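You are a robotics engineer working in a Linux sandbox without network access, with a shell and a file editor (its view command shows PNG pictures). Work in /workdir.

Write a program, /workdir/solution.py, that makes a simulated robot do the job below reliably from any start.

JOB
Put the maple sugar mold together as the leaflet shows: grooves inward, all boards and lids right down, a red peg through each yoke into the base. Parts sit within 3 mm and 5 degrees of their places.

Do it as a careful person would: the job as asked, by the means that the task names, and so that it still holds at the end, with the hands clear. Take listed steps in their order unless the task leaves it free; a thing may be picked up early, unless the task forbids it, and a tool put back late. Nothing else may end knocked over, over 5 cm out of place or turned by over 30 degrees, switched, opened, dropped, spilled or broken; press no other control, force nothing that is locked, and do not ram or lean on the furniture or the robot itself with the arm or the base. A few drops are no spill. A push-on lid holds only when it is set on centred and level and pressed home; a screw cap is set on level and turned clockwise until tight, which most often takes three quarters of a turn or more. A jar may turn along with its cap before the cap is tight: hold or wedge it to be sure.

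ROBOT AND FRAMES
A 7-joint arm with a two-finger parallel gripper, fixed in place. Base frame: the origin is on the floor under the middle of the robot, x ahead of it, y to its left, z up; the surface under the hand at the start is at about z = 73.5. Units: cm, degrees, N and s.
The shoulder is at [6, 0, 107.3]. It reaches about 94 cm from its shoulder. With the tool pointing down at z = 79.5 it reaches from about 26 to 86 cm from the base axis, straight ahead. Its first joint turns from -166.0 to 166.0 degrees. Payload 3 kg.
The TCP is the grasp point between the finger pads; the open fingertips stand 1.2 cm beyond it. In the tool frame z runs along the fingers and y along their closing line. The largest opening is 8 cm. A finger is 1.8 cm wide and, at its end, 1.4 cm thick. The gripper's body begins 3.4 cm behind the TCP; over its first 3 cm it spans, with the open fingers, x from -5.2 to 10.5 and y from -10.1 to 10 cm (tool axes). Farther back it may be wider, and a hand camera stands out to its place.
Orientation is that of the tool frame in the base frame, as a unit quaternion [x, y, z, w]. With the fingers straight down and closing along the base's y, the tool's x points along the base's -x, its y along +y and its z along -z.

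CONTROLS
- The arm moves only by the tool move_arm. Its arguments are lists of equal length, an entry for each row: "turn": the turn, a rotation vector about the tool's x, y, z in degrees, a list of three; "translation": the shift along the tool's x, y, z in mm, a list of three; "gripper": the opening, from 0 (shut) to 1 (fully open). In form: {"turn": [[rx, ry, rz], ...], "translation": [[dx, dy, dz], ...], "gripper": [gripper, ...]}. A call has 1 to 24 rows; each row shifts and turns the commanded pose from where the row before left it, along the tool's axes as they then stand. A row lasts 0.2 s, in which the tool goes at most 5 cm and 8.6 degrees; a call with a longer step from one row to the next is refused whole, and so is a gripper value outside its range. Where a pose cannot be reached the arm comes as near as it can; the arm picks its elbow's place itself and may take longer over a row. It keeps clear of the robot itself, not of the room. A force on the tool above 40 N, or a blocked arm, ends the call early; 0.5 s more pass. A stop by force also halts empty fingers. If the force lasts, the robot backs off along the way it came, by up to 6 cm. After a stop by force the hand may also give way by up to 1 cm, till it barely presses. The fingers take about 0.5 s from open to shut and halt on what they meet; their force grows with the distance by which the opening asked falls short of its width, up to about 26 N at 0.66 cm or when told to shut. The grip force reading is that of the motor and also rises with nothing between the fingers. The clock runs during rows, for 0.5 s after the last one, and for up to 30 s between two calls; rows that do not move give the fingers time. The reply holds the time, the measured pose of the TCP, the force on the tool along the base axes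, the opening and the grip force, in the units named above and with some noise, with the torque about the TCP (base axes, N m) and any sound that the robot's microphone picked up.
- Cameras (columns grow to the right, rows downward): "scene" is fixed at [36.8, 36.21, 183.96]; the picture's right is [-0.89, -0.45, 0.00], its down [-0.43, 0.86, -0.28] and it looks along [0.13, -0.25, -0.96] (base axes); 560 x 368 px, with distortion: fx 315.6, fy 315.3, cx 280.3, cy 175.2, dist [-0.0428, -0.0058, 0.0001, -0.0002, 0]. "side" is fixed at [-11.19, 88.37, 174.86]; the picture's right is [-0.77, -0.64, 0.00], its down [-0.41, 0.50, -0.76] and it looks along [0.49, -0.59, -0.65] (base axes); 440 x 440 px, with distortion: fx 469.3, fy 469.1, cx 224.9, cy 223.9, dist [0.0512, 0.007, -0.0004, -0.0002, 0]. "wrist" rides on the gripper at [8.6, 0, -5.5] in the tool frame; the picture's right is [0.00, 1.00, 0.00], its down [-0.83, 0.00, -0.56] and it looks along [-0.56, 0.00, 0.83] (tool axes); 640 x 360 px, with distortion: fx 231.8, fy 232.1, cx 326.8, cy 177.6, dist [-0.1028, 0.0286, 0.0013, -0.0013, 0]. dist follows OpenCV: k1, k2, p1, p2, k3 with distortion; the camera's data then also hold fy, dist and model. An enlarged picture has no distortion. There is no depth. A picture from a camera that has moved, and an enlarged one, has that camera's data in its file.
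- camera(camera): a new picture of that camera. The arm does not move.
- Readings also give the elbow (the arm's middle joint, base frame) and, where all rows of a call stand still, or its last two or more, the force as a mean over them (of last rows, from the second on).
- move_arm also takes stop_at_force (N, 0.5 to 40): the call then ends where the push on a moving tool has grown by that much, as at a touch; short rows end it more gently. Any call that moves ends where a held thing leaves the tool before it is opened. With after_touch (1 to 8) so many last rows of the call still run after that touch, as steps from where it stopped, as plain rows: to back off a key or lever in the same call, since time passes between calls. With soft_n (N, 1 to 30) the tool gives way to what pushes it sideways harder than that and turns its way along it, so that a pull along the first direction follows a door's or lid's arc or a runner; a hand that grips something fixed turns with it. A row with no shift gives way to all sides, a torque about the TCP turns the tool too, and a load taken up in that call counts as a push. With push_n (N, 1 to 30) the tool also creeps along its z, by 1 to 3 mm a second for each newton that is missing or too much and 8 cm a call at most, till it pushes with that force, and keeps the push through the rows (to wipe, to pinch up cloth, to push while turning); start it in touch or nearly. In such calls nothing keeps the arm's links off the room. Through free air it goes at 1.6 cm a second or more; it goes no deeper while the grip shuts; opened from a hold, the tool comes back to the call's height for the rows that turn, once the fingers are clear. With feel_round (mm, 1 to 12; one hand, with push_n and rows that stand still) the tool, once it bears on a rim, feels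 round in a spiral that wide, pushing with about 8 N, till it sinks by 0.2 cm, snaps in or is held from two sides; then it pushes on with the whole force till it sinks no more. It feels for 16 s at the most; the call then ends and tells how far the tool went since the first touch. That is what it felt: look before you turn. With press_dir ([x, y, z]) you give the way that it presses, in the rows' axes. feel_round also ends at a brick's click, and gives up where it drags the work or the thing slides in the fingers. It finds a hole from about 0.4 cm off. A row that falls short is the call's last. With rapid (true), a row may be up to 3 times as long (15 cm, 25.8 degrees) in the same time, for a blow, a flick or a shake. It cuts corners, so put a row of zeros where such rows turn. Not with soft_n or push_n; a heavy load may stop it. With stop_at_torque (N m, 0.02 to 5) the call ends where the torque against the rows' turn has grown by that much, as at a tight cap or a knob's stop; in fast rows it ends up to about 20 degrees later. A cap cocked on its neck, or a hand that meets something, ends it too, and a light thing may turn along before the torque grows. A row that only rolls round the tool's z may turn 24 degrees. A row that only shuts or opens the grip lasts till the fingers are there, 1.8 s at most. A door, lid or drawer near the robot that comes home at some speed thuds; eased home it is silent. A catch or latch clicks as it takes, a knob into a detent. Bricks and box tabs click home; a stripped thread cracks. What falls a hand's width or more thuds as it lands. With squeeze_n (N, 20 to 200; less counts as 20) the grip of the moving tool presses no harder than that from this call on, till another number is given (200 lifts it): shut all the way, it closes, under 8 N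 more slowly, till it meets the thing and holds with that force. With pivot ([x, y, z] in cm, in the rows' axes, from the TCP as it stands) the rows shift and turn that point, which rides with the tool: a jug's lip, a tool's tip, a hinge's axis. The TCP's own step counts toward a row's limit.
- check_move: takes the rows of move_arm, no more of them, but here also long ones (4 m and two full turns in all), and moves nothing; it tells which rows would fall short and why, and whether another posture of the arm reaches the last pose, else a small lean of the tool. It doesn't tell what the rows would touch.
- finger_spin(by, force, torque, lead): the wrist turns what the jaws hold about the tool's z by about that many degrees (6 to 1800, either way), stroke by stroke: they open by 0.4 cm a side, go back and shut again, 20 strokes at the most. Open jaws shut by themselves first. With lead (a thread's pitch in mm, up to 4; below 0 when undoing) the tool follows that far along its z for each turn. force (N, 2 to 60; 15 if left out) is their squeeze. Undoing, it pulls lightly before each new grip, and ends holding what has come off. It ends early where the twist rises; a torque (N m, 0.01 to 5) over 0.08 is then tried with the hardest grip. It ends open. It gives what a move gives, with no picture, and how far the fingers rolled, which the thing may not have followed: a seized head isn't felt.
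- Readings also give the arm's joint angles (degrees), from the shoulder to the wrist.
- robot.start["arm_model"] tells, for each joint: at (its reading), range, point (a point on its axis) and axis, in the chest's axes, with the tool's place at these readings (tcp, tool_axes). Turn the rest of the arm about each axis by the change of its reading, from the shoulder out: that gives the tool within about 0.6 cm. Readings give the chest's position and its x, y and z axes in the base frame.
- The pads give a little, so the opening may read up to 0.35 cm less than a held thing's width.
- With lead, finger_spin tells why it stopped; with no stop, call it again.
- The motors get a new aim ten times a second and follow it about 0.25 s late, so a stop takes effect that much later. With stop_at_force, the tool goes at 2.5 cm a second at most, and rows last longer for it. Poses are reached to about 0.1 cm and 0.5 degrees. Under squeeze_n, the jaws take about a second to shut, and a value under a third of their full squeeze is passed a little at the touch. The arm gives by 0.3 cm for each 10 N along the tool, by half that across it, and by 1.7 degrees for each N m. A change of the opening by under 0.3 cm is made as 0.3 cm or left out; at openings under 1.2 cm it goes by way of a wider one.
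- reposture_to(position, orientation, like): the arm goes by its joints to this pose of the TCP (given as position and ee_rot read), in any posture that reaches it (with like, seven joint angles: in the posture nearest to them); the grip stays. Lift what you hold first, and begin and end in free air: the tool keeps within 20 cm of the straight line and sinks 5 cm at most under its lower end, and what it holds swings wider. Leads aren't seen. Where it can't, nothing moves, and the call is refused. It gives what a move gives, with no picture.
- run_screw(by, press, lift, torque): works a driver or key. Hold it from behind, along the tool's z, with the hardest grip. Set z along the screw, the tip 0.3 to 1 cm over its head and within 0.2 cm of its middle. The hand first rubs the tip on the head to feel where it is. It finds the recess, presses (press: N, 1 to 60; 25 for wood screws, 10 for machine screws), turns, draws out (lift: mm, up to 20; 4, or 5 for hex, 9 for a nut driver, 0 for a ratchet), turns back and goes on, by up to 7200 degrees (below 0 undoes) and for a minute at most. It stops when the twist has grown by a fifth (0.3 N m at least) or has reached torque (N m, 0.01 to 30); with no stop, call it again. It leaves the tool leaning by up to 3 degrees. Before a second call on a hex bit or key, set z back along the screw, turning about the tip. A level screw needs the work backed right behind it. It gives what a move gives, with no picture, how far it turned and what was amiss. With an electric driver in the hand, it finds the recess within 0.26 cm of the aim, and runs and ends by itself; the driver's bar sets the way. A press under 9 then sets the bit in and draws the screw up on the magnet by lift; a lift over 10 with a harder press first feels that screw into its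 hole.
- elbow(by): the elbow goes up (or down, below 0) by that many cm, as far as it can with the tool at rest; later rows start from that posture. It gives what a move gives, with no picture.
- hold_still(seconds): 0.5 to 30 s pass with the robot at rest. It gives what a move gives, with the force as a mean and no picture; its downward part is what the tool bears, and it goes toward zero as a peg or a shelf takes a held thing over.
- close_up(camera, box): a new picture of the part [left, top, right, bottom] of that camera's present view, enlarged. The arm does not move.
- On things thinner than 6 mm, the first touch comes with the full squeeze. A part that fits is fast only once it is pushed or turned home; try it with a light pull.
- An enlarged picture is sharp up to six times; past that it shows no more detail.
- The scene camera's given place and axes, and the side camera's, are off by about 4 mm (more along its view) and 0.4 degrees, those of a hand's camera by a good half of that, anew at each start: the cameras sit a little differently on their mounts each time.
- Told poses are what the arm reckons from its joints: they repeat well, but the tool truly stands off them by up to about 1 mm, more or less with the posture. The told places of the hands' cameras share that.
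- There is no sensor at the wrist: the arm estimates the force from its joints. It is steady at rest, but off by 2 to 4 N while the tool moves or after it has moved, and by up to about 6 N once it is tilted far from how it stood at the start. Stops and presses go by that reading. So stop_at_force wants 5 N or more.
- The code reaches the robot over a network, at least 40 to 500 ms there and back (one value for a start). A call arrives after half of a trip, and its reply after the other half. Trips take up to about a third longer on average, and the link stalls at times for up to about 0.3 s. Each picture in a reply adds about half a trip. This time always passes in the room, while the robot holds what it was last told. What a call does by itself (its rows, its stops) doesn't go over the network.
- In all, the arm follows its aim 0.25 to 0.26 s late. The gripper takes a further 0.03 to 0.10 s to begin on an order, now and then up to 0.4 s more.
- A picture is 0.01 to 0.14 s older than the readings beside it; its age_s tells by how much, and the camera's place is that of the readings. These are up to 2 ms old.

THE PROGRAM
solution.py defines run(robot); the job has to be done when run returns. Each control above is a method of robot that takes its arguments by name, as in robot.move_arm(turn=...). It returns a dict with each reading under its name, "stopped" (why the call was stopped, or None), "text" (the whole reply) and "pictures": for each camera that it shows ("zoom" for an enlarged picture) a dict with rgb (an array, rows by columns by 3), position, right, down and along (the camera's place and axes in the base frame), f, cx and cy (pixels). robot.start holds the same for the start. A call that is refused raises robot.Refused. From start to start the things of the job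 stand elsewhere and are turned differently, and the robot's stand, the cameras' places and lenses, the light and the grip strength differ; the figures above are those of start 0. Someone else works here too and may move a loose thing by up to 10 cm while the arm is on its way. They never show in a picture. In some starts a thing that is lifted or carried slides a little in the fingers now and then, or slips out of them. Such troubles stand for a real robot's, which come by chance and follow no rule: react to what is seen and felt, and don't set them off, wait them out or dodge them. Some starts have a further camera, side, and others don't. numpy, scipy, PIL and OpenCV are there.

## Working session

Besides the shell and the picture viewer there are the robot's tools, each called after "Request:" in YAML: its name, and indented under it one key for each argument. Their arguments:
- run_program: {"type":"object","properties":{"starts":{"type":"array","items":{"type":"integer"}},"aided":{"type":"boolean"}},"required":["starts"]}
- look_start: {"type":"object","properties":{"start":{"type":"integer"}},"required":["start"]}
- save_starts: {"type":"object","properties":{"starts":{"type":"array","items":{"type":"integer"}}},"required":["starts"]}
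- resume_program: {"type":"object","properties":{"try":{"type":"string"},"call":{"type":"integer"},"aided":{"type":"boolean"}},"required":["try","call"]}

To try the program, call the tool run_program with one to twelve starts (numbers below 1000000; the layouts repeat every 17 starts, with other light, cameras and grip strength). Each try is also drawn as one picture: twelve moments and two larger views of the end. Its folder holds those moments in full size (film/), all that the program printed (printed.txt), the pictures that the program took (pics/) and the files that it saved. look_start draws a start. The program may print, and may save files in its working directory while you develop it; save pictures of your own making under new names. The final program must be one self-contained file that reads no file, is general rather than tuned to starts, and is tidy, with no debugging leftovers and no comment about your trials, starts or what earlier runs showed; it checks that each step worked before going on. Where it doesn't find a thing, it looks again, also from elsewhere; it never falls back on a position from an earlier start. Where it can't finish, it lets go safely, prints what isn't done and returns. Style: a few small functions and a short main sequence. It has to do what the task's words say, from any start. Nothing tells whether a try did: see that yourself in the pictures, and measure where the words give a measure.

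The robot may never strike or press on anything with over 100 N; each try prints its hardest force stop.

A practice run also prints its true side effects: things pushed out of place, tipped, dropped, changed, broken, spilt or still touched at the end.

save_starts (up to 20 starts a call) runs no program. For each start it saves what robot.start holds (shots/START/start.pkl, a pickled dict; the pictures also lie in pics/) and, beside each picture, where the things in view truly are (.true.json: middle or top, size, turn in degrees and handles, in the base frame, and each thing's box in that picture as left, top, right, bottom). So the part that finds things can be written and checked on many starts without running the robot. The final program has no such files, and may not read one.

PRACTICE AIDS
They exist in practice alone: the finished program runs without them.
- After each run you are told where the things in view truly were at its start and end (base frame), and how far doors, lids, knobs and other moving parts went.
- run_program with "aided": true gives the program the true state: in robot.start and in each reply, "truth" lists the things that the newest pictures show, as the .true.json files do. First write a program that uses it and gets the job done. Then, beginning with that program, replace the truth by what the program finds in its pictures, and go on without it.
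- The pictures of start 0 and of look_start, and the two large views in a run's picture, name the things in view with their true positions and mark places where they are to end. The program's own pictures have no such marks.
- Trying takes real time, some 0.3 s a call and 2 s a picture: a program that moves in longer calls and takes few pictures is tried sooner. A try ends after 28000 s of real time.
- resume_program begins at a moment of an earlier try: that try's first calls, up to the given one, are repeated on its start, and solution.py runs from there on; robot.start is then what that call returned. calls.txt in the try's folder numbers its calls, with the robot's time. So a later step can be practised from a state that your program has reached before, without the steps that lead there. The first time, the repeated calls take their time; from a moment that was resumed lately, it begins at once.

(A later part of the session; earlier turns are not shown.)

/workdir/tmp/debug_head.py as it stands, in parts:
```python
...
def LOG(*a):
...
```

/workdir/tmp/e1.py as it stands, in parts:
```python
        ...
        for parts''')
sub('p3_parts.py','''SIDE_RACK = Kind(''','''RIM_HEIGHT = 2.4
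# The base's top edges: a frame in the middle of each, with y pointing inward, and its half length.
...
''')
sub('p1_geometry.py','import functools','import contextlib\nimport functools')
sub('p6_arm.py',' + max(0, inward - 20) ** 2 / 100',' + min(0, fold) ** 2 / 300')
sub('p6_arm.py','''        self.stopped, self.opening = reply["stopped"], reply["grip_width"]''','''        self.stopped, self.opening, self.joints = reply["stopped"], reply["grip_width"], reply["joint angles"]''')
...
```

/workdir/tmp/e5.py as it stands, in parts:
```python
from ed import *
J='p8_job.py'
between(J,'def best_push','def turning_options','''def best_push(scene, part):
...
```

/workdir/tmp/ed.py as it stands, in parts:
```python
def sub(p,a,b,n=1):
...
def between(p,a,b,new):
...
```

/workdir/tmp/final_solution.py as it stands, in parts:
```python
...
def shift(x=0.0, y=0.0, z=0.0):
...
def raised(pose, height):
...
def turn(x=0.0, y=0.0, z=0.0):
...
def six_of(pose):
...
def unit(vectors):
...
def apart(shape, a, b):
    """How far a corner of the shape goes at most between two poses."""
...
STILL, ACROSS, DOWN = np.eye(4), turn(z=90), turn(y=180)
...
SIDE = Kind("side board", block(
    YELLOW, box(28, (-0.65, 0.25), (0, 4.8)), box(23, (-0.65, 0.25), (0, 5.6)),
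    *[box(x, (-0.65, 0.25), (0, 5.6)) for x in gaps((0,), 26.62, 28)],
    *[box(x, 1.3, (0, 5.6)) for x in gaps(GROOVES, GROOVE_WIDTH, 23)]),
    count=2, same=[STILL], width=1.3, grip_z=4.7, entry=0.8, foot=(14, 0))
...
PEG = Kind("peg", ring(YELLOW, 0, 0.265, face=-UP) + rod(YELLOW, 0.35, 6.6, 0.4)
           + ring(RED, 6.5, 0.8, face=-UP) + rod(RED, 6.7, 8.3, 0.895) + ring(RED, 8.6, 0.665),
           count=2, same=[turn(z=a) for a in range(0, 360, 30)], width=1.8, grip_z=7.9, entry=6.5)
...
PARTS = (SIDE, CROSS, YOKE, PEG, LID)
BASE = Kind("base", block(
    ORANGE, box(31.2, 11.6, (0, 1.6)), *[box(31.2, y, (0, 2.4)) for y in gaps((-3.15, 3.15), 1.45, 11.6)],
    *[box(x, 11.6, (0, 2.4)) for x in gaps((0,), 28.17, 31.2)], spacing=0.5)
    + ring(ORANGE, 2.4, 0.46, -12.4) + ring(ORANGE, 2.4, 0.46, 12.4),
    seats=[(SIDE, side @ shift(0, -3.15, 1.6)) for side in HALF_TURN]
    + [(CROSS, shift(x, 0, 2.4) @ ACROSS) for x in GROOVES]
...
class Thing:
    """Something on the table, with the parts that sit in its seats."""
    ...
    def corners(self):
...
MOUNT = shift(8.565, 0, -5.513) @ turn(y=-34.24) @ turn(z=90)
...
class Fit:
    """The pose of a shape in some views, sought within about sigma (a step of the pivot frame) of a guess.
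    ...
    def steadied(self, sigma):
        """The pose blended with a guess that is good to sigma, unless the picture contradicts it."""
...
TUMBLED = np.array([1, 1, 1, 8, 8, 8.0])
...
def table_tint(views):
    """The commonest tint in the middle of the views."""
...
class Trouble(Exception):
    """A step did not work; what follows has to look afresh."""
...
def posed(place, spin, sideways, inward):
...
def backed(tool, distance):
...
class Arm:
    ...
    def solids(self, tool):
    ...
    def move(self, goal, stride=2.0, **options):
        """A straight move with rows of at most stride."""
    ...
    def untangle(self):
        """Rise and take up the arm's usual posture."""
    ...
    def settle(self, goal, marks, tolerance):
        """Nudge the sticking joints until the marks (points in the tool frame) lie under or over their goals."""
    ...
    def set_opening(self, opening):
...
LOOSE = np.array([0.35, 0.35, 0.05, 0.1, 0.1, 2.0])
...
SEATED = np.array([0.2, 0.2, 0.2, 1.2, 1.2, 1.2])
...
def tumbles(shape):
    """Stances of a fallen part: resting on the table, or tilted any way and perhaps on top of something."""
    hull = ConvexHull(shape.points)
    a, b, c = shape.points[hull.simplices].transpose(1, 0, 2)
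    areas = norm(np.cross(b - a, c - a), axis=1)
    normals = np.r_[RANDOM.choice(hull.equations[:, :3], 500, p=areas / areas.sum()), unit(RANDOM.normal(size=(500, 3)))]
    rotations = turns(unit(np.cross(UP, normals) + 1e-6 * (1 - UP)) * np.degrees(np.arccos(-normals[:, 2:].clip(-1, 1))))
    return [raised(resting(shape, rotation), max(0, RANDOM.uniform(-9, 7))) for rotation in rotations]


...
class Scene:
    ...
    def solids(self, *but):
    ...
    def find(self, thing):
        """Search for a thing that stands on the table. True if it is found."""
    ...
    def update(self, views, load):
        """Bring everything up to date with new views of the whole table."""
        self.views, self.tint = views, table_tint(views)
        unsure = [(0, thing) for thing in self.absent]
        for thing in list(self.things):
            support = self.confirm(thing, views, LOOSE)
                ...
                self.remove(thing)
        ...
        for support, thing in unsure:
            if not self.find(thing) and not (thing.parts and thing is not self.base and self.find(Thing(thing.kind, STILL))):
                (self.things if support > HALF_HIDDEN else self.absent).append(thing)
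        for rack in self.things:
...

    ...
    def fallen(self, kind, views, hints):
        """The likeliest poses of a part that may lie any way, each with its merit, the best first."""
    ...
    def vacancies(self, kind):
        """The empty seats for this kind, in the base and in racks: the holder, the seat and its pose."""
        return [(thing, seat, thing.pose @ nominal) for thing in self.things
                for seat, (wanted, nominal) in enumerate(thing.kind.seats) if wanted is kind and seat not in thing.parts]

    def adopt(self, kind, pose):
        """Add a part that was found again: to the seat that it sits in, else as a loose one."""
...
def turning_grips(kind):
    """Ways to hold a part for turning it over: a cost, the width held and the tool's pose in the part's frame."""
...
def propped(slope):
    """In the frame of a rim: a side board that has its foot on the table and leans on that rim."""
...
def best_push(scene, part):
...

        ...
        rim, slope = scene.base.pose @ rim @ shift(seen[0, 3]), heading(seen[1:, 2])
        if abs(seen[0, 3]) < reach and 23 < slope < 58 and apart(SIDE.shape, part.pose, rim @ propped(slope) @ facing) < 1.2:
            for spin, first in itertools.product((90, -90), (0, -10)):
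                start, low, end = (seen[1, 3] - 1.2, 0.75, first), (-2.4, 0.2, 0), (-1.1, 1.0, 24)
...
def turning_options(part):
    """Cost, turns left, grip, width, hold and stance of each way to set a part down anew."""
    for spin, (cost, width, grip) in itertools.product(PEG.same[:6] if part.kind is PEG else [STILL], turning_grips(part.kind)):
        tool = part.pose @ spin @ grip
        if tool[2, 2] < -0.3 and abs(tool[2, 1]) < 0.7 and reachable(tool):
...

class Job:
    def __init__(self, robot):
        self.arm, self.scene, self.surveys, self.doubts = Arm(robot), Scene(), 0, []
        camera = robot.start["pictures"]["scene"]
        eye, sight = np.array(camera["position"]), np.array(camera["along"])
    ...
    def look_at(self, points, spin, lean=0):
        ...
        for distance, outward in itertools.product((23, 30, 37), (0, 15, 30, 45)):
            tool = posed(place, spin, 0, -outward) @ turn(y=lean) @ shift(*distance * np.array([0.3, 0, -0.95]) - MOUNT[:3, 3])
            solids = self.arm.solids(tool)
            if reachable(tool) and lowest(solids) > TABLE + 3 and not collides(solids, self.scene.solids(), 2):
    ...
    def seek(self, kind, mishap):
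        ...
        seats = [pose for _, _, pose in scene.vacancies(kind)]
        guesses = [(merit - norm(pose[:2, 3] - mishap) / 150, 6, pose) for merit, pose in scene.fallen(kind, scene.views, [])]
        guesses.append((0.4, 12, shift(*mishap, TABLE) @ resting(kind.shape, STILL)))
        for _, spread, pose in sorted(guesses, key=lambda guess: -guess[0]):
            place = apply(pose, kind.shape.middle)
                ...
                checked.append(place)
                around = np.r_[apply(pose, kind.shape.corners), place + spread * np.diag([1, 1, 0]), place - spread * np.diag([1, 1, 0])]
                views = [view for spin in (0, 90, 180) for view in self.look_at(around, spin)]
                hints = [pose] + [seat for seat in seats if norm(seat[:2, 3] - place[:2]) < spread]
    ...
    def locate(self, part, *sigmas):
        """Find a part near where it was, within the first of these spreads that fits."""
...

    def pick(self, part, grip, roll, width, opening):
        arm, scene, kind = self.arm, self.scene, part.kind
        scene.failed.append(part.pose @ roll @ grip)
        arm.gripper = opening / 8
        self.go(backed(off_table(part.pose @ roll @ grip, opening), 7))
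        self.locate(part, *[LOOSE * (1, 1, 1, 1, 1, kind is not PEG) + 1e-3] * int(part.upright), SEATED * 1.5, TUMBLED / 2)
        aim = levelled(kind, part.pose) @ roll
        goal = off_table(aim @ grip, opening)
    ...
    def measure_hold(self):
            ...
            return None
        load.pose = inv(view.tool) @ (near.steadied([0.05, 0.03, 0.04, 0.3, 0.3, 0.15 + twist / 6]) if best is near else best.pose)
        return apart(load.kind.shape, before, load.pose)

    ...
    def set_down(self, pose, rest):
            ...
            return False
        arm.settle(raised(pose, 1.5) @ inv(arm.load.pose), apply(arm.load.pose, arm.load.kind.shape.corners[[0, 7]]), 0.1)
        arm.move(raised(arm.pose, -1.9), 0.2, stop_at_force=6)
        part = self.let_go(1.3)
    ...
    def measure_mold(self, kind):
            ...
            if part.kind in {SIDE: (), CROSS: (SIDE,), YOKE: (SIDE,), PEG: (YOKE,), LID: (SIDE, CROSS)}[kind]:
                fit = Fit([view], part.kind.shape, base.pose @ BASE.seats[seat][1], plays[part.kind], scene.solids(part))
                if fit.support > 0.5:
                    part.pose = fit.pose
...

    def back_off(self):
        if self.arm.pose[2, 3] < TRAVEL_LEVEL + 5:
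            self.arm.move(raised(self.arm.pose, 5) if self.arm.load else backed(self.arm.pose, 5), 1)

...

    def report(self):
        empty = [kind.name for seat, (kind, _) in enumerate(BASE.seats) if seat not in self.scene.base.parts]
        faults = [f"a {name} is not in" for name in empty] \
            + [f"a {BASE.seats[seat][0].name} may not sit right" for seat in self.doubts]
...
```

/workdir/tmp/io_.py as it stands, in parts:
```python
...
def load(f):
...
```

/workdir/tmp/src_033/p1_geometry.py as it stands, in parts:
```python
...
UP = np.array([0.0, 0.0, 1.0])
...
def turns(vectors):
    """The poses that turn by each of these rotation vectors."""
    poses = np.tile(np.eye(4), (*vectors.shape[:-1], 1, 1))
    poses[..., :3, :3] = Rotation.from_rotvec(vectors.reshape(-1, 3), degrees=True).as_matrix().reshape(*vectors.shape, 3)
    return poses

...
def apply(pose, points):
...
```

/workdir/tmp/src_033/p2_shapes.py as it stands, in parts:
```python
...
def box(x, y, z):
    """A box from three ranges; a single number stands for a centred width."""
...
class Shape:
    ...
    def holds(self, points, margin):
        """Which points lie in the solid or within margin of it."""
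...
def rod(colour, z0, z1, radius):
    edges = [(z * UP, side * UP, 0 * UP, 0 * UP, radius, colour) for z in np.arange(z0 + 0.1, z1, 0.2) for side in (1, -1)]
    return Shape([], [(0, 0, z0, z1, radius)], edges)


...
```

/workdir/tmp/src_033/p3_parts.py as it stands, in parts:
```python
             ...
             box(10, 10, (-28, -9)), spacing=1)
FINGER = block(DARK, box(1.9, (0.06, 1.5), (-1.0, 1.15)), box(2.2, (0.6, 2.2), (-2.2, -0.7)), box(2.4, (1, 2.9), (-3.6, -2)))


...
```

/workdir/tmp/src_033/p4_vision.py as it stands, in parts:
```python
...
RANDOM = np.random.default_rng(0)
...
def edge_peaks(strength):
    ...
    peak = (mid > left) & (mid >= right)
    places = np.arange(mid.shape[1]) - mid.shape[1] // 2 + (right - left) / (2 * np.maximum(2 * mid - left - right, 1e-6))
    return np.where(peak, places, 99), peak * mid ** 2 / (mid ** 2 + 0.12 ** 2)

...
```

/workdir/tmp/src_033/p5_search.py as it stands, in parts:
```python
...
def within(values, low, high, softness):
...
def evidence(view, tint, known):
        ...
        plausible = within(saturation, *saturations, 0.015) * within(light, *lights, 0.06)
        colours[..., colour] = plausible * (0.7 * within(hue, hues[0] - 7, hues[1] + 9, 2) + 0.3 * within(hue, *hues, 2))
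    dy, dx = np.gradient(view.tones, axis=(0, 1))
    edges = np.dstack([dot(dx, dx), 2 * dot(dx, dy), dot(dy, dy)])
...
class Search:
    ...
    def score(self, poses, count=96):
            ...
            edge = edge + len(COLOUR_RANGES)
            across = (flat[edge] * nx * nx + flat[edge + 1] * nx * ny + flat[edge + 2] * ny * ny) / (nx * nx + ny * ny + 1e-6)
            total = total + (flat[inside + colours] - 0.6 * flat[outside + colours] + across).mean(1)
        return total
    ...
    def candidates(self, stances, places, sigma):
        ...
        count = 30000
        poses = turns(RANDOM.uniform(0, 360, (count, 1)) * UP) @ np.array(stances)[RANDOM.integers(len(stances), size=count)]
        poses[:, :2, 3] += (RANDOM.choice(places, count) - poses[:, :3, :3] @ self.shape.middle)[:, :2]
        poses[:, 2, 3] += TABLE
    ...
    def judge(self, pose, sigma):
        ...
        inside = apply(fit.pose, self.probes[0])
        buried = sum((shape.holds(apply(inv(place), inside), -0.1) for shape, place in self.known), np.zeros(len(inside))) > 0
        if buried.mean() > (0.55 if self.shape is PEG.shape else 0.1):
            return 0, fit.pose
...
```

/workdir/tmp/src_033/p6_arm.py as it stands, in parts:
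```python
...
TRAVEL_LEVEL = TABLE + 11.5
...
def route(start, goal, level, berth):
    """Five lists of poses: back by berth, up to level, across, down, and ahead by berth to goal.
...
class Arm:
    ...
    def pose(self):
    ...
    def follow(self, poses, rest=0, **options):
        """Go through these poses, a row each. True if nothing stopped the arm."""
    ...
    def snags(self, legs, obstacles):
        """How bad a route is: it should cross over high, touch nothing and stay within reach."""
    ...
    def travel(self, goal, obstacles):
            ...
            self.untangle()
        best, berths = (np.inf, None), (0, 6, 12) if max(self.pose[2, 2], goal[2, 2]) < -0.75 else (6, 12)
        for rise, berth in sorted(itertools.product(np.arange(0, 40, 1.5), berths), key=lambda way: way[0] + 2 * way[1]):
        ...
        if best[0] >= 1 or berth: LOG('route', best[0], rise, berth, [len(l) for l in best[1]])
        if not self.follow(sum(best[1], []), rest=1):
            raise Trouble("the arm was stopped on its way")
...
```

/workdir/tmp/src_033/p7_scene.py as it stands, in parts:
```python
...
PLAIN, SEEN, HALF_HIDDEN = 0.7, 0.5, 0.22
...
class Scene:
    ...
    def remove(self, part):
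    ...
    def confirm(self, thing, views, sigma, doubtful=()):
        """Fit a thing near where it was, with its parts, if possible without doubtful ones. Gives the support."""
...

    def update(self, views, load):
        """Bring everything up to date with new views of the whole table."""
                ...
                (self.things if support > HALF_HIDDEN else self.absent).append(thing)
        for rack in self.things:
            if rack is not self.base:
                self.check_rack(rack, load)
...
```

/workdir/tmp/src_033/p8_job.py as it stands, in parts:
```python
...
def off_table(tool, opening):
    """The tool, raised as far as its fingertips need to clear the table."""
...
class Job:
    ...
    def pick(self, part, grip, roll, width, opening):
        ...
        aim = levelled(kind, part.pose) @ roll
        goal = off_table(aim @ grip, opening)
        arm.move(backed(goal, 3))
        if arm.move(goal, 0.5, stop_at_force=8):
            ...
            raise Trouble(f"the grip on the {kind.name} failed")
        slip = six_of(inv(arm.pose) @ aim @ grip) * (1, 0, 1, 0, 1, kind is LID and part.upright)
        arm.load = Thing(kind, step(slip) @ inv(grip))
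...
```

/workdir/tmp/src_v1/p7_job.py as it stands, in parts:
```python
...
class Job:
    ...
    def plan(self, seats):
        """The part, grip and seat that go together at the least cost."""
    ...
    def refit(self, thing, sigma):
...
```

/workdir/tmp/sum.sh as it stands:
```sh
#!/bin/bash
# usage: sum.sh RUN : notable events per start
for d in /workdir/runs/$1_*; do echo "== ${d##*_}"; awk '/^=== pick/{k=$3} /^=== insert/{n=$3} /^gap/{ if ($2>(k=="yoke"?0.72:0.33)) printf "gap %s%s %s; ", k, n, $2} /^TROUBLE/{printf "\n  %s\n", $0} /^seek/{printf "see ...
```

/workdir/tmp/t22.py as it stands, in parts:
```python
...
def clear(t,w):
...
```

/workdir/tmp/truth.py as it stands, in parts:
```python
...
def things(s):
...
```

```bash
cd /workdir/tmp && python3 - <<'E'
from ed import *
sub('p1_geometry.py','''    poses[..., :3, :3] = Rotation.from_rotvec(vectors.reshape(-1, 3), degrees=True).as_matrix().reshape(*vectors.shape, 3)
''','''    rotations = Rotation.from_rotvec(vectors.reshape(-1, 3), degrees=True)
    poses[..., :3, :3] = rotations.as_matrix().reshape(*vectors.shape, 3)
''')
sub('p2_shapes.py','''    edges = [(z * UP, side * UP, 0 * UP, 0 * UP, radius, colour) for z in np.arange(z0 + 0.1, z1, 0.2) for side in (1, -1)]
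''','''    edges = [(z * UP, side * UP, 0 * UP, 0 * UP, radius, colour)
             for z in np.arange(z0 + 0.1, z1, 0.2) for side in (1, -1)]
''')
sub('p3_parts.py','''box(2.2, (0.6, 2.2), (-2.2, -0.7)), box(2.4''','''box(2.2, (0.6, 2.2), (-2.2, -0.7)),
               box(2.4''')
sub('p4_vision.py','''    places = np.arange(mid.shape[1]) - mid.shape[1] // 2 + (right - left) / (2 * np.maximum(2 * mid - left - right, 1e-6))
''','''    columns = np.arange(mid.shape[1]) - mid.shape[1] // 2
    places = columns + (right - left) / (2 * np.maximum(2 * mid - left - right, 1e-6))
''')
sub('p5_search.py','''        colours[..., colour] = plausible * (0.7 * within(hue, hues[0] - 7, hues[1] + 9, 2) + 0.3 * within(hue, *hues, 2))
''','''        likeness = 0.7 * within(hue, hues[0] - 7, hues[1] + 9, 2) + 0.3 * within(hue, *hues, 2)
        colours[..., colour] = plausible * likeness
''')
sub('p5_search.py','''            across = (flat[edge] * nx * nx + flat[edge + 1] * nx * ny + flat[edge + 2] * ny * ny) / (nx * nx + ny * ny + 1e-6)
''','''            across = flat[edge] * nx * nx + flat[edge + 1] * nx * ny + flat[edge + 2] * ny * ny
            across /= nx * nx + ny * ny + 1e-6
''')
sub('p5_search.py','''        poses = turns(RANDOM.uniform(0, 360, (count, 1)) * UP) @ np.array(stances)[RANDOM.integers(len(stances), size=count)]
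''','''        poses = turns(RANDOM.uniform(0, 360, (count, 1)) * UP) @ RANDOM.choice(stances, count)
''')
sub('p5_search.py','''        buried = sum((shape.holds(apply(inv(place), inside), -0.1) for shape, place in self.known), np.zeros(len(inside))) > 0
''','''        buried = np.zeros(len(inside), bool)
        for shape, place in self.known:
            buried |= shape.holds(apply(inv(place), inside), -0.1)
''')
between('p6_arm.py','        best, berths = (np.inf, None)','        if not self.follow(sum(best[1]','''        berths, routes = (0, 6, 12) if max(self.pose[2, 2], goal[2, 2]) < -0.75 else (6, 12), []
        for rise, berth in sorted(itertools.product(np.arange(0, 40, 1.5), berths), key=lambda w: w[0] + 2 * w[1]):
            legs = list(route(self.pose, goal, TRAVEL_LEVEL + rise, berth))
            routes.append((self.snags(legs, obstacles), sum(legs, [])))
            if routes[-1][0] == 0:
                break
        _, poses = min(reversed(routes), key=lambda way: way[0]) if routes[-1][0] == np.inf else min(routes, key=lambda way: way[0])
''')
E
sed -n '/def travel/,/def untangle/p' ../src/p6_arm.py
```

```text
    def travel(self, goal, obstacles):
        """Go to goal by the lowest route that is clear."""
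        if abs(self.joints[2]) > 75 and not self.load:
            LOG('untangle', self.joints)
            self.untangle()
        berths, routes = (0, 6, 12) if max(self.pose[2, 2], goal[2, 2]) < -0.75 else (6, 12), []
        for rise, berth in sorted(itertools.product(np.arange(0, 40, 1.5), berths), key=lambda w: w[0] + 2 * w[1]):
            legs = list(route(self.pose, goal, TRAVEL_LEVEL + rise, berth))
            routes.append((self.snags(legs, obstacles), sum(legs, [])))
            if routes[-1][0] == 0:
                break
        _, poses = min(reversed(routes), key=lambda way: way[0]) if routes[-1][0] == np.inf else min(routes, key=lambda way: way[0])
        if not self.follow(sum(best[1], []), rest=1):
            raise Trouble("the arm was stopped on its way")
        miss = six_of(inv(self.pose) @ goal)
        if norm(miss[:3]) > 1.5 or norm(miss[3:]) > 6:
            LOG('miss', miss, posture(goal), self.reply['joint angles'])
            self.untangle()
            raise Trouble("the arm fell short")

    def untangle(self):
```

```bash
cd /workdir/tmp && python3 - <<'E'
from ed import *
between('p6_arm.py','    def travel(self','            raise Trouble("the arm was stopped','''    def plan(self, goal, obstacles):
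        """The poses of the lowest route to goal that is clear, else of the least bad one."""
        berths = (0, 6, 12) if max(self.pose[2, 2], goal[2, 2]) < -0.75 else (6, 12)
        least, best = np.inf, None
        for rise, berth in sorted(itertools.product(np.arange(0, 40, 1.5), berths), key=lambda w: w[0] + 2 * w[1]):
            legs = list(route(self.pose, goal, TRAVEL_LEVEL + rise, berth))
            snags = self.snags(legs, obstacles)
            if snags < least or least == np.inf:
                least, best = snags, legs
            if least == 0:
                break
        if least >= 1 or berth: LOG('route', least, rise, berth, [len(l) for l in best])
        return sum(best, [])

    def travel(self, goal, obstacles):
        """Go to goal, round the obstacles."""
        if abs(self.joints[2]) > 75 and not self.load:
            LOG('untangle', self.joints)
            self.untangle()
        if not self.follow(self.plan(goal, obstacles), rest=1):
''')
between('p7_scene.py','    normals = np.r_[RANDOM.choice','    return [raised(resting','''    faces = RANDOM.choice(hull.equations[:, :3], 500, p=areas / areas.sum())
    normals = np.r_[faces, unit(RANDOM.normal(size=(500, 3)))]
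    tilts = np.degrees(np.arccos(-normals[:, 2:].clip(-1, 1)))
    rotations = turns(unit(np.cross(UP, normals) + 1e-6 * (1 - UP)) * tilts)
''')
sub('p7_scene.py','''            if not self.find(thing) and not (thing.parts and thing is not self.base and self.find(Thing(thing.kind, STILL))):
''','''            emptied = [Thing(thing.kind, STILL)] if thing.parts and thing is not self.base else []
            if not any(map(self.find, [thing, *emptied])):
''')
sub('p7_scene.py','''        return [(thing, seat, thing.pose @ nominal) for thing in self.things
                for seat, (wanted, nominal) in enumerate(thing.kind.seats) if wanted is kind and seat not in thing.parts]
''','''        return [(thing, seat, thing.pose @ nominal)
                for thing in self.things for seat, (wanted, nominal) in enumerate(thing.kind.seats)
                if wanted is kind and seat not in thing.parts]
''')
sub('p8_job.py','''        if abs(seen[0, 3]) < reach and 23 < slope < 58 and apart(SIDE.shape, part.pose, rim @ propped(slope) @ facing) < 1.2:
''','''        if abs(seen[0, 3]) < reach and 23 < slope < 58 \\
                and apart(SIDE.shape, part.pose, rim @ propped(slope) @ facing) < 1.2:
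''')
sub('p8_job.py','''    for spin, (cost, width, grip) in itertools.product(PEG.same[:6] if part.kind is PEG else [STILL], turning_grips(part.kind)):
''','''    spins = PEG.same[:6] if part.kind is PEG else [STILL]
    for spin, (cost, width, grip) in itertools.product(spins, turning_grips(part.kind)):
''')
sub('p8_job.py','''            tool = posed(place, spin, 0, -outward) @ turn(y=lean) @ shift(*distance * np.array([0.3, 0, -0.95]) - MOUNT[:3, 3])
''','''            camera = distance * np.array([0.3, 0, -0.95])
            tool = posed(place, spin, 0, -outward) @ turn(y=lean) @ shift(*camera - MOUNT[:3, 3])
''')
sub('p8_job.py','''        guesses = [(merit - norm(pose[:2, 3] - mishap) / 150, 6, pose) for merit, pose in scene.fallen(kind, scene.views, [])]
''','''        guesses = [(merit - norm(pose[:2, 3] - mishap) / 150, 6, pose)
                   for merit, pose in scene.fallen(kind, scene.views, [])]
''')
sub('p8_job.py','''                around = np.r_[apply(pose, kind.shape.corners), place + spread * np.diag([1, 1, 0]), place - spread * np.diag([1, 1, 0])]
''','''                margin = spread * np.diag([1, 1, 0])
                around = np.r_[apply(pose, kind.shape.corners), place + margin, place - margin]
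''')
sub('p8_job.py','''        self.locate(part, *[LOOSE * (1, 1, 1, 1, 1, kind is not PEG) + 1e-3] * int(part.upright), SEATED * 1.5, TUMBLED / 2)
''','''        standing = [LOOSE * (1, 1, 1, 1, 1, kind is not PEG) + 1e-3] if part.upright else []
        self.locate(part, *standing, SEATED * 1.5, TUMBLED / 2)
''')
sub('p8_job.py','''        load.pose = inv(view.tool) @ (near.steadied([0.05, 0.03, 0.04, 0.3, 0.3, 0.15 + twist / 6]) if best is near else best.pose)
''','''        pose = near.steadied([0.05, 0.03, 0.04, 0.3, 0.3, 0.15 + twist / 6]) if best is near else best.pose
        load.pose = inv(view.tool) @ pose
''')
sub('p8_job.py','''        arm.settle(raised(pose, 1.5) @ inv(arm.load.pose), apply(arm.load.pose, arm.load.kind.shape.corners[[0, 7]]), 0.1)
''','''        arm.settle(raised(pose, 1.5) @ inv(arm.load.pose), arm.load.corners[[0, 7]], 0.1)
''')
sub('p8_job.py','''                fit = Fit([view], part.kind.shape, base.pose @ BASE.seats[seat][1], plays[part.kind], scene.solids(part))
''','''                nominal = base.pose @ BASE.seats[seat][1]
                fit = Fit([view], part.kind.shape, nominal, plays[part.kind], scene.solids(part))
''')
sub('p8_job.py','''class Job:
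    def __init__''','''class Job:
    """The arm's actions on the scene; doubts are the seats whose parts did not look right at the last inspection."""

    def __init__''')
sub('p8_job.py','''    def pick(self, part, grip, roll, width, opening):
''','''    def pick(self, part, grip, roll, width, opening):
        """Look at the part from close by, grip it, check the grip and lift it clear."""
''')
sub('p8_job.py','''    def back_off(self):
''','''    def back_off(self):
        """Get the hand up from among the things."""
''')
sub('p8_job.py','''    def report(self):
''','''    def report(self):
        """Print what is not done."""
''')
E
python3 final.py && python3 lint.py && python3 - <<'E'
import numpy as np
r=np.random.default_rng(0); print(r.choice([np.eye(4),np.eye(4)*2],5).shape, r.choice([np.eye(4)],5).shape)
E
sed -n '/^def run/,$p' final_solution.py; sed -n 1,8p final_solution.py; grep -n "#" final_solution.py | grep -v -- "-------"
```

```text
1678 lines; longest 120
unused def run
long update 28
long pick 28
over120 0
(5, 4, 4) (5, 4, 4)
def run(robot):
    job = Job(robot)
    for _ in range(PATIENCE):
        try:
            job.back_off()
            job.take_stock()
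            if not job.scene.open_seats():
                break
            job.do_step(job.scene.open_seats())
        except (Trouble, robot.Refused) as trouble:
            print(f"Looking again, because {trouble}.")
    with contextlib.suppress(Trouble, robot.Refused):
        job.leave()
    job.report()
"""Assemble the maple sugar mold: side boards, cross boards, yokes, pegs, lids.

Parts are located by fitting edge models of them to pictures of the wrist camera.
Lengths are in cm, angles in degrees, and a pose is a 4 x 4 matrix.
"""
import contextlib
import functools
import itertools
261:# The base's top edges: a frame in the middle of each, with y pointing inward, and its half length.
476:# Against the table top: the ranges of hue (from red toward yellow), of saturation and of lightness.
1015:# Pairs of faces by which a part can be turned over: the axis across them, their distance and a point between them.
```

```bash
cd /workdir/tmp && python3 - <<'E'
from ed import *
between('p7_scene.py','    def update(self','        for rack in self.things:\n            if rack is not','''    def refit(self):
        """Fit the known things to the views; forget loose parts that have gone, and search for anything else."""
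        unsure, self.absent = [(0, thing) for thing in self.absent], []
        for thing in list(self.things):
            support = self.confirm(thing, self.views, LOOSE)
            if support <= (PLAIN if thing.kind in PARTS and not thing.upright else SEEN):
                self.remove(thing)
                unsure += [(support, thing)] * (thing.kind not in PARTS)
        for support, thing in unsure:
            emptied = [Thing(thing.kind, STILL)] if thing.parts and thing is not self.base else []
            if not any(map(self.find, [thing, *emptied])):
                (self.things if support > HALF_HIDDEN else self.absent).append(thing)

    def update(self, views, load):
        """Bring everything up to date with new views of the whole table."""
        self.views, self.tint = views, table_tint(views)
        self.refit()
''')
between('p8_job.py','''        goal = off_table(aim @ grip, opening)
''','        slip = six_of(','''        self.grasp(kind, off_table(aim @ grip, opening), width)
''')
sub('p8_job.py','''    def pick(self, part, grip, roll, width, opening):
        """Look at the part from close by, grip it, check the grip and lift it clear."""
''','''    def grasp(self, kind, goal, width):
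        """Feel the way down to goal, shut the fingers, and check that they hold something of this width."""
        arm = self.arm
        arm.move(backed(goal, 3))
        if arm.move(goal, 0.5, stop_at_force=8):
            arm.settle(goal, np.zeros((1, 3)), 0.06)
        elif norm((arm.pose - goal)[:3, 3]) > 1.2:
            raise Trouble(f"the hand met something on its way to the {kind.name}")
        arm.set_opening(0)
        LOG('grip', arm.opening, arm.reply['finger_force'], arm.reply['wrist_force'])
        if abs(arm.opening - width + 0.05) > 0.25:
            arm.set_opening(arm.opening + (arm.opening > 0.3))
            raise Trouble(f"the grip on the {kind.name} failed")

    def pick(self, part, grip, roll, width, opening):
        """Look at the part from close by, take it and lift it clear."""
''')
E
sed -n '/def pick/,/def draw_in/p' ../src/p8_job.py; cd .. && bash tmp/build.sh 'PATIENCE=24; DROP={"side board":(2,),"cross board":(4,),"peg":(2,)}; SEED=3'
```

```text
    def pick(self, part, grip, roll, width, opening):
        """Look at the part from close by, take it and lift it clear."""
        arm, scene, kind = self.arm, self.scene, part.kind
        LOG('=== pick', kind.name, six_of(part.pose), 'grip', six_of(grip @ DOWN), six_of(roll)[3], width, opening, np.array(posture(part.pose @ roll @ grip)), arm.reply['clock'])
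        scene.failed.append(part.pose @ roll @ grip)
        arm.gripper = opening / 8
        self.go(backed(off_table(part.pose @ roll @ grip, opening), 7))
        standing = [LOOSE * (1, 1, 1, 1, 1, kind is not PEG) + 1e-3] if part.upright else []
        self.locate(part, *standing, SEATED * 1.5, TUMBLED / 2)
        aim = levelled(kind, part.pose) @ roll
        self.grasp(kind, off_table(aim @ grip, opening), width)
        slip = six_of(inv(arm.pose) @ aim @ grip) * (1, 0, 1, 0, 1, kind is LID and part.upright)
        arm.load = Thing(kind, step(slip) @ inv(grip))
        rack = next((thing for thing in scene.things if part in thing.parts.values()), None)
        scene.remove(part)
        scene.failed.pop()
        if rack and rack.kind is SIDE_RACK:
            self.draw_in(rack)
        way = (aim[:3, 2] if part.upright else UP) * (4.5 if kind is PEG else 2)
        arm.move(shift(*way) @ arm.pose, 0.5)
        INJECT(self)

    def draw_in(self, rack):
```

Request:
run_program:
  starts: [202,205,208,212,216]

```text
start 202: the program ran to its end; ended at 1326 s after 720 calls; force stops 0; side effects: none; picture: runs/034_start202/film.png
truly, at the start (base frame, cm): sugar mold base middle [56.9, 15.7, 74.7], turned 8.0 degrees; grooved side board middle [72.5, 45.9, 76.9], turned -91.0 degrees; grooved side board middle [67.1, 45.9, 76.9], turned 89.0 degrees; cross board middle [54.3, 47.0, 76.5], turned -125.0 degrees; cross board middle [51.9, 43.6, 76.5], turned -125.0 degrees; cross board middle [49.4, 40.1, 76.5], turned -125.0 degrees; cross board middle [47.0, 36.7, 76.5], turned -125.0 degrees; cross board middle [44.6, 33.3, 76.5], turned -125.0 degrees; dark yoke middle [45.2, -6.2, 75.1], turned 169.0 degrees; red peg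 middle [60.5, -30.1, 78.4], turned -103.0 degrees; dark yoke middle [43.5, -18.6, 75.1], turned -103.0 degrees; red peg middle [65.3, -31.3, 78.4], turned -103.0 degrees; press lid middle [57.2, -9.7, 75.3], turned -120.0 degrees; press lid middle [61.2, -21.9, 75.3], turned -78.0 degrees; press lid middle [70.6, 0.5, 75.3], turned -74.0 degrees; press lid middle [71.3, -17.2, 75.3], turned -110.0 degrees
truly, at the end (base frame, cm): sugar mold base middle [56.6, 15.7, 74.7], turned 8.0 degrees; grooved side board middle [57.1, 12.6, 77.9], turned -172.0 degrees; grooved side board middle [56.2, 18.8, 77.9], turned 8.0 degrees; cross board middle [56.6, 15.7, 78.3], turned -173.0 degrees; cross board middle [61.8, 16.5, 78.3], turned -173.0 degrees; cross board middle [51.5, 15.0, 78.3], turned -172.0 degrees; cross board middle [67.0, 17.2, 78.3], turned -173.0 degrees; cross board middle [46.3, 14.3, 78.3], turned -173.0 degrees; dark yoke middle [44.3, 13.9, 79.7], turned -172.0 degrees; red peg middle [69.0, 17.4, 79.1], turned -22.0 degrees; dark yoke middle [68.9, 17.3, 79.7], turned 8.0 degrees; red peg middle [44.3, 13.9, 79.1], turned -41.0 degrees; press lid middle [64.3, 16.8, 81.7], turned -173.0 degrees; press lid middle [54.1, 15.3, 81.7], turned 7.0 degrees; press lid middle [59.3, 16.0, 81.7], turned 7.0 degrees; press lid middle [49.0, 14.5, 81.7], turned 8.0 degrees
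122 1 the side board fell out of the fingers
456 5 the cross board fell out of the fingers
640 5 the arm fell short
981 10 the peg fell out of the fingers
done 15 [] 1325.7

start 205: the program ran to its end; ended at 1284 s after 671 calls; force stops 0; side effects: none; picture: runs/034_start205/film.png
truly, at the start (base frame, cm): sugar mold base middle [60.7, 9.2, 74.7], turned 22.0 degrees; grooved side board middle [75.6, 39.9, 76.9], turned -78.0 degrees; grooved side board middle [70.3, 38.7, 76.9], turned 102.0 degrees; cross board middle [58.3, 41.2, 76.5], turned -83.0 degrees; cross board middle [58.8, 37.1, 76.5], turned -83.0 degrees; cross board middle [59.2, 32.9, 76.5], turned -83.0 degrees; cross board middle [59.7, 28.7, 76.5], turned -83.0 degrees; cross board middle [60.2, 24.5, 76.5], turned -83.0 degrees; dark yoke middle [55.3, -6.7, 75.1], turned -117.0 degrees; red peg middle [53.8, -26.9, 78.4], turned -68.0 degrees; dark yoke middle [49.3, -18.9, 75.1], turned -85.0 degrees; red peg middle [58.5, -25.0, 78.4], turned -68.0 degrees; press lid middle [68.1, -13.3, 75.3], turned -82.0 degrees; press lid middle [68.2, -22.0, 75.3], turned -90.0 degrees; press lid middle [76.7, -9.2, 75.3], turned -101.0 degrees; press lid middle [79.5, -22.2, 75.3], turned -53.0 degrees
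truly, at the end (base frame, cm): sugar mold base middle [60.5, 9.2, 74.7], turned 22.0 degrees; grooved side board middle [61.7, 6.3, 77.9], turned -158.0 degrees; grooved side board middle [59.3, 12.1, 77.9], turned 22.0 degrees; cross board middle [50.8, 5.2, 78.3], turned 22.0 degrees; cross board middle [55.7, 7.2, 78.3], turned 22.0 degrees; cross board middle [60.5, 9.2, 78.3], turned 22.0 degrees; cross board middle [65.3, 11.2, 78.3], turned 22.0 degrees; cross board middle [70.2, 13.2, 78.3], turned 23.0 degrees; dark yoke middle [71.9, 13.8, 79.7], turned 23.0 degrees; red peg middle [49.1, 4.4, 79.1], turned -149.0 degrees; dark yoke middle [49.1, 4.4, 79.7], turned 22.0 degrees; red peg middle [72.0, 13.8, 79.1], turned -38.0 degrees; press lid middle [63.0, 10.2, 81.7], turned 22.0 degrees; press lid middle [58.1, 8.2, 81.7], turned 23.0 degrees; press lid middle [53.3, 6.2, 81.7], turned 22.0 degrees; press lid middle [67.7, 12.2, 81.7], turned 23.0 degrees
126 1 the side board fell out of the fingers
439 5 the cross board fell out of the fingers
846 10 the peg fell out of the fingers
1026 11 the grip on the lid failed
done 15 [] 1284.3

start 208: the program ran to its end; ended at 1372 s after 756 calls; force stops 0; side effects: none; picture: runs/034_start208/film.png
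truly, at the start (base frame, cm): sugar mold base middle [56.1, 22.1, 74.7], turned 32.0 degrees; grooved side board middle [70.5, 56.6, 76.9], turned -78.0 degrees; grooved side board middle [65.2, 55.5, 76.9], turned 102.0 degrees; cross board middle [54.8, 59.1, 76.5], turned -97.0 degrees; cross board middle [54.3, 54.9, 76.5], turned -97.0 degrees; cross board middle [53.8, 50.7, 76.5], turned -97.0 degrees; cross board middle [53.3, 46.5, 76.5], turned -97.0 degrees; cross board middle [52.8, 42.4, 76.5], turned -97.0 degrees; dark yoke middle [46.3, 3.3, 75.1], turned -107.0 degrees; red peg middle [46.5, -20.6, 78.4], turned -99.0 degrees; dark yoke middle [48.0, -6.6, 75.1], turned -158.0 degrees; red peg middle [51.4, -21.5, 78.4], turned -99.0 degrees; press lid middle [62.4, -2.4, 75.3], turned -102.0 degrees; press lid middle [58.8, -11.5, 75.3], turned -109.0 degrees; press lid middle [71.3, -2.0, 75.3], turned -84.0 degrees; press lid middle [77.1, -11.3, 75.3], turned -117.0 degrees
truly, at the end (base frame, cm): sugar mold base middle [56.1, 22.0, 74.7], turned 32.0 degrees; grooved side board middle [57.8, 19.4, 77.9], turned -148.0 degrees; grooved side board middle [54.5, 24.7, 77.9], turned 32.0 degrees; cross board middle [64.9, 27.6, 78.3], turned -148.0 degrees; cross board middle [60.5, 24.8, 78.3], turned -148.0 degrees; cross board middle [56.1, 22.1, 78.3], turned -148.0 degrees; cross board middle [51.7, 19.3, 78.3], turned 32.0 degrees; cross board middle [47.2, 16.6, 78.3], turned -148.0 degrees; dark yoke middle [45.6, 15.5, 79.7], turned -148.0 degrees; red peg middle [45.6, 15.4, 79.1], turned -24.0 degrees; dark yoke middle [66.6, 28.5, 79.7], turned -148.0 degrees; red peg middle [66.6, 28.5, 79.1], turned -28.0 degrees; press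 lid middle [58.4, 23.4, 81.7], turned -148.0 degrees; press lid middle [62.7, 26.2, 81.7], turned -148.0 degrees; press lid middle [49.5, 18.0, 81.7], turned 32.0 degrees; press lid middle [53.9, 20.7, 81.7], turned -148.0 degrees
82 0 the side board fell out of the fingers
161 0 the side board fell out of the fingers
489 5 the cross board fell out of the fingers
984 10 the peg fell out of the fingers
done 15 [] 1372.5

start 212: the program ran to its end; ended at 3331 s after 1482 calls; force stops 1, the hardest at 40 N; side effects: none; picture: runs/034_start212/film.png
truly, at the start (base frame, cm): sugar mold base middle [35.5, 49.8, 74.7], turned 90.0 degrees; grooved side board middle [22.8, 81.5, 76.9], turned -37.0 degrees; grooved side board middle [19.5, 77.2, 76.9], turned 143.0 degrees; cross board middle [7.1, 71.8, 76.5], turned -70.0 degrees; cross board middle [8.6, 67.9, 76.5], turned -70.0 degrees; cross board middle [10.0, 63.9, 76.5], turned -70.0 degrees; cross board middle [11.4, 60.0, 76.5], turned -70.0 degrees; cross board middle [12.9, 56.0, 76.5], turned -70.0 degrees; dark yoke middle [43.3, 26.8, 75.1], turned 112.0 degrees; red peg middle [68.0, 27.5, 78.4], turned -77.0 degrees; dark yoke middle [47.8, 20.3, 75.1], turned -63.0 degrees; red peg middle [72.9, 28.6, 78.4], turned -77.0 degrees; press lid middle [53.5, 37.0, 75.3], turned -33.0 degrees; press lid middle [61.5, 34.3, 75.3], turned -54.0 degrees; press lid middle [66.8, 48.3, 75.3], turned -59.0 degrees; press lid middle [73.9, 39.7, 75.3], turned -40.0 degrees
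truly, at the end (base frame, cm): sugar mold base middle [35.5, 49.1, 74.7], turned 88.0 degrees; grooved side board middle [38.7, 49.0, 77.9], turned -92.0 degrees; grooved side board middle [32.4, 49.2, 77.9], turned 88.0 degrees; cross board middle [35.8, 59.5, 78.3], turned -93.0 degrees; cross board middle [35.6, 54.3, 78.3], turned -92.0 degrees; cross board middle [35.5, 49.1, 78.3], turned -92.0 degrees; cross board middle [35.4, 43.9, 78.3], turned 88.0 degrees; cross board middle [35.1, 38.7, 78.3], turned -92.0 degrees; dark yoke middle [35.2, 36.7, 79.7], turned -92.0 degrees; red peg middle [35.1, 36.7, 79.1], turned 31.0 degrees; dark yoke middle [36.0, 61.4, 79.7], turned 88.0 degrees; red peg middle [36.0, 61.4, 79.1], turned 29.0 degrees; press lid middle [35.6, 51.7, 81.7], turned -92.0 degrees; press lid middle [35.5, 46.6, 81.7], turned -92.0 degrees; press lid middle [35.4, 41.4, 81.7], turned -92.0 degrees; press lid middle [35.8, 57.0, 81.7], turned -92.0 degrees
118 1 the side board fell out of the fingers
212 1 the side board had to be pulled clear
316 1 the side board had to be pulled clear
410 1 the side board had to be pulled clear
507 1 the side board had to be pulled clear
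885 5 the cross board fell out of the fingers
2915 10 the peg fell out of the fingers
3001 10 the peg had to be pulled clear
done 15 [] 3330.6

start 216: the program ran to its end; ended at 2337 s after 915 calls; force stops 2, the hardest at 40 N; side effects: none; picture: runs/034_start216/film.png
truly, at the start (base frame, cm): sugar mold base middle [57.4, 7.6, 74.7], turned -94.0 degrees; grooved side board middle [70.4, 42.3, 76.9], turned -96.0 degrees; grooved side board middle [65.0, 42.9, 76.9], turned 84.0 degrees; cross board middle [49.4, 48.8, 76.5], turned -66.0 degrees; cross board middle [51.1, 45.0, 76.5], turned -66.0 degrees; cross board middle [52.8, 41.2, 76.5], turned -66.0 degrees; cross board middle [54.5, 37.3, 76.5], turned -66.0 degrees; cross board middle [56.2, 33.5, 76.5], turned -66.0 degrees; dark yoke middle [44.8, -2.1, 75.1], turned -146.0 degrees; red peg middle [47.1, -33.4, 78.4], turned -123.0 degrees; dark yoke middle [48.1, -25.5, 75.1], turned -59.0 degrees; red peg middle [51.3, -36.1, 78.4], turned -123.0 degrees; press lid middle [53.2, -14.4, 75.3], turned -67.0 degrees; press lid middle [60.1, -23.6, 75.3], turned 173.0 degrees; press lid middle [70.4, -9.3, 75.3], turned -91.0 degrees; press lid middle [71.1, -20.4, 75.3], turned -113.0 degrees
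truly, at the end (base frame, cm): sugar mold base middle [57.3, 7.7, 74.7], turned -94.0 degrees; grooved side board middle [72.0, 23.1, 74.1], turned -103.0 degrees; grooved side board middle [54.1, 8.0, 77.9], turned 86.0 degrees; cross board middle [49.4, 48.8, 76.5], turned -66.0 degrees; cross board middle [51.1, 45.0, 76.5], turned -66.0 degrees; cross board middle [52.8, 41.2, 76.5], turned -66.0 degrees; cross board middle [54.5, 37.3, 76.5], turned -66.0 degrees; cross board middle [56.2, 33.5, 76.5], turned -66.0 degrees; dark yoke middle [44.8, -2.1, 75.1], turned -146.0 degrees; red peg middle [47.1, -33.4, 78.4], turned -123.0 degrees; dark yoke middle [48.1, -25.5, 75.1], turned -59.0 degrees; red peg middle [51.3, -36.1, 78.4], turned -123.0 degrees; press lid middle [53.2, -14.4, 75.3], turned -67.0 degrees; press lid middle [60.1, -23.6, 75.3], turned 173.0 degrees; press lid middle [70.4, -9.3, 75.3], turned -91.0 degrees; press lid middle [71.1, -20.4, 75.3], turned -113.0 degrees
126 1 the side board fell out of the fingers
200 1 no side board can be got at
305 1 the side board had to be pulled clear
401 1 the side board had to be pulled clear
496 1 the side board had to be pulled clear
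593 1 the side board had to be pulled clear
689 1 the side board had to be pulled clear
789 1 the side board had to be pulled clear
888 1 the side board had to be pulled clear
988 1 the side board had to be pulled clear
1084 1 the side board had to be pulled clear
1184 1 the side board had to be pulled clear
1281 1 the side board had to be pulled clear
1376 1 the side board had to be pulled clear
1476 1 the side board had to be pulled clear
1572 1 the side board had to be pulled clear
1669 1 the side board had to be pulled clear
1762 1 the side board had to be pulled clear
1858 1 the side board had to be pulled clear
1952 1 the side board had to be pulled clear
2046 1 the side board had to be pulled clear
2138 1 the side board had to be pulled clear
2232 1 the side board had to be pulled clear
2331 1 the side board had to be pulled clear
done 1 [] 2337.1
```

```bash
cd /workdir; bash tmp/sum.sh 034
```

```text
== start202

  TROUBLE the side board fell out of the fingers 122.10
seek side 0.40; set; push; 
  TROUBLE the cross board fell out of the fingers 456.30
seek cross 0.40; set; set; badroute 3; miss; 
  TROUBLE the arm fell short 640.40

  TROUBLE the peg fell out of the fingers 981.70
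seek peg 0.40; 
== start205

  TROUBLE the side board fell out of the fingers 126.10
seek side 0.47; 
  TROUBLE the cross board fell out of the fingers 439.60
seek cross 0.68; 
  TROUBLE the peg fell out of the fingers 846.10
seek peg 0.69; 
  TROUBLE the grip on the lid failed 1026.20

== start208

  TROUBLE the side board fell out of the fingers 82.70
seek side 0.40; 
  TROUBLE the side board fell out of the fingers 161.30
set; push; 
  TROUBLE the cross board fell out of the fingers 489.40
seek cross 0.50; set; badroute 1; set; gap yoke8 0.73; 
  TROUBLE the peg fell out of the fingers 984.20
seek peg 0.40; set; 
== start212

  TROUBLE the side board fell out of the fingers 118.80
seek side 0.40; drag; 
  TROUBLE the side board had to be pulled clear 212.90
seek side 0.83; drag; 
  TROUBLE the side board had to be pulled clear 316.40
seek side 0.78; drag; 
  TROUBLE the side board had to be pulled clear 410.40
seek side 0.84; drag; 
  TROUBLE the side board had to be pulled clear 507.70
seek side 0.87; set; push; set; 
  TROUBLE the cross board fell out of the fingers 885.10
seek cross 0.45; set; set; set; set; set; set; set; set; set; set; set; set; set; set; set; set; set; set; set; set; set; set; set; set; set; set; set; set; set; set; set; set; set; set; set; set; set; 
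  TROUBLE the peg fell out of the fingers 2915.30
seek peg 0.82; drag; 
  TROUBLE the peg had to be pulled clear 3001.70
seek peg 0.40; 
== start216

  TROUBLE the side board fell out of the fingers 126.70
seek side 0.40; 
  TROUBLE no side board can be got at 200.00
seek side 0.49; drag; 
  TROUBLE the side board had to be pulled clear 305.00
seek side 0.70; drag; 
  TROUBLE the side board had to be pulled clear 401.70
seek side 0.86; drag; 
  TROUBLE the side board had to be pulled clear 496.80
seek side 0.63; drag; 
  TROUBLE the side board had to be pulled clear 593.20
seek side 0.77; drag; 
  TROUBLE the side board had to be pulled clear 689.90
seek side 0.81; drag; 
  TROUBLE the side board had to be pulled clear 789.70
seek side 0.72; drag; 
  TROUBLE the side board had to be pulled clear 888.50
seek side 0.73; drag; 
  TROUBLE the side board had to be pulled clear 988.90
seek side 0.82; drag; 
  TROUBLE the side board had to be pulled clear 1084.20
seek side 0.76; drag; 
  TROUBLE the side board had to be pulled clear 1184.50
seek side 0.72; drag; 
  TROUBLE the side board had to be pulled clear 1281.70
seek side 0.80; drag; 
  TROUBLE the side board had to be pulled clear 1376.20
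seek side 0.73; drag; 
  TROUBLE the side board had to be pulled clear 1476.80
seek side 0.80; drag; 
  TROUBLE the side board had to be pulled clear 1572.80
seek side 0.79; drag; 
  TROUBLE the side board had to be pulled clear 1669.90
seek side 0.71; drag; 
  TROUBLE the side board had to be pulled clear 1762.90
seek side 0.80; drag; 
  TROUBLE the side board had to be pulled clear 1858.70
seek side 0.81; drag; 
  TROUBLE the side board had to be pulled clear 1952.10
seek side 0.76; drag; 
  TROUBLE the side board had to be pulled clear 2046.30
seek side 0.79; drag; 
  TROUBLE the side board had to be pulled clear 2138.90
seek side 0.82; drag; 
  TROUBLE the side board had to be pulled clear 2232.80
seek side 0.70; drag; 
  TROUBLE the side board had to be pulled clear 2331.10
```

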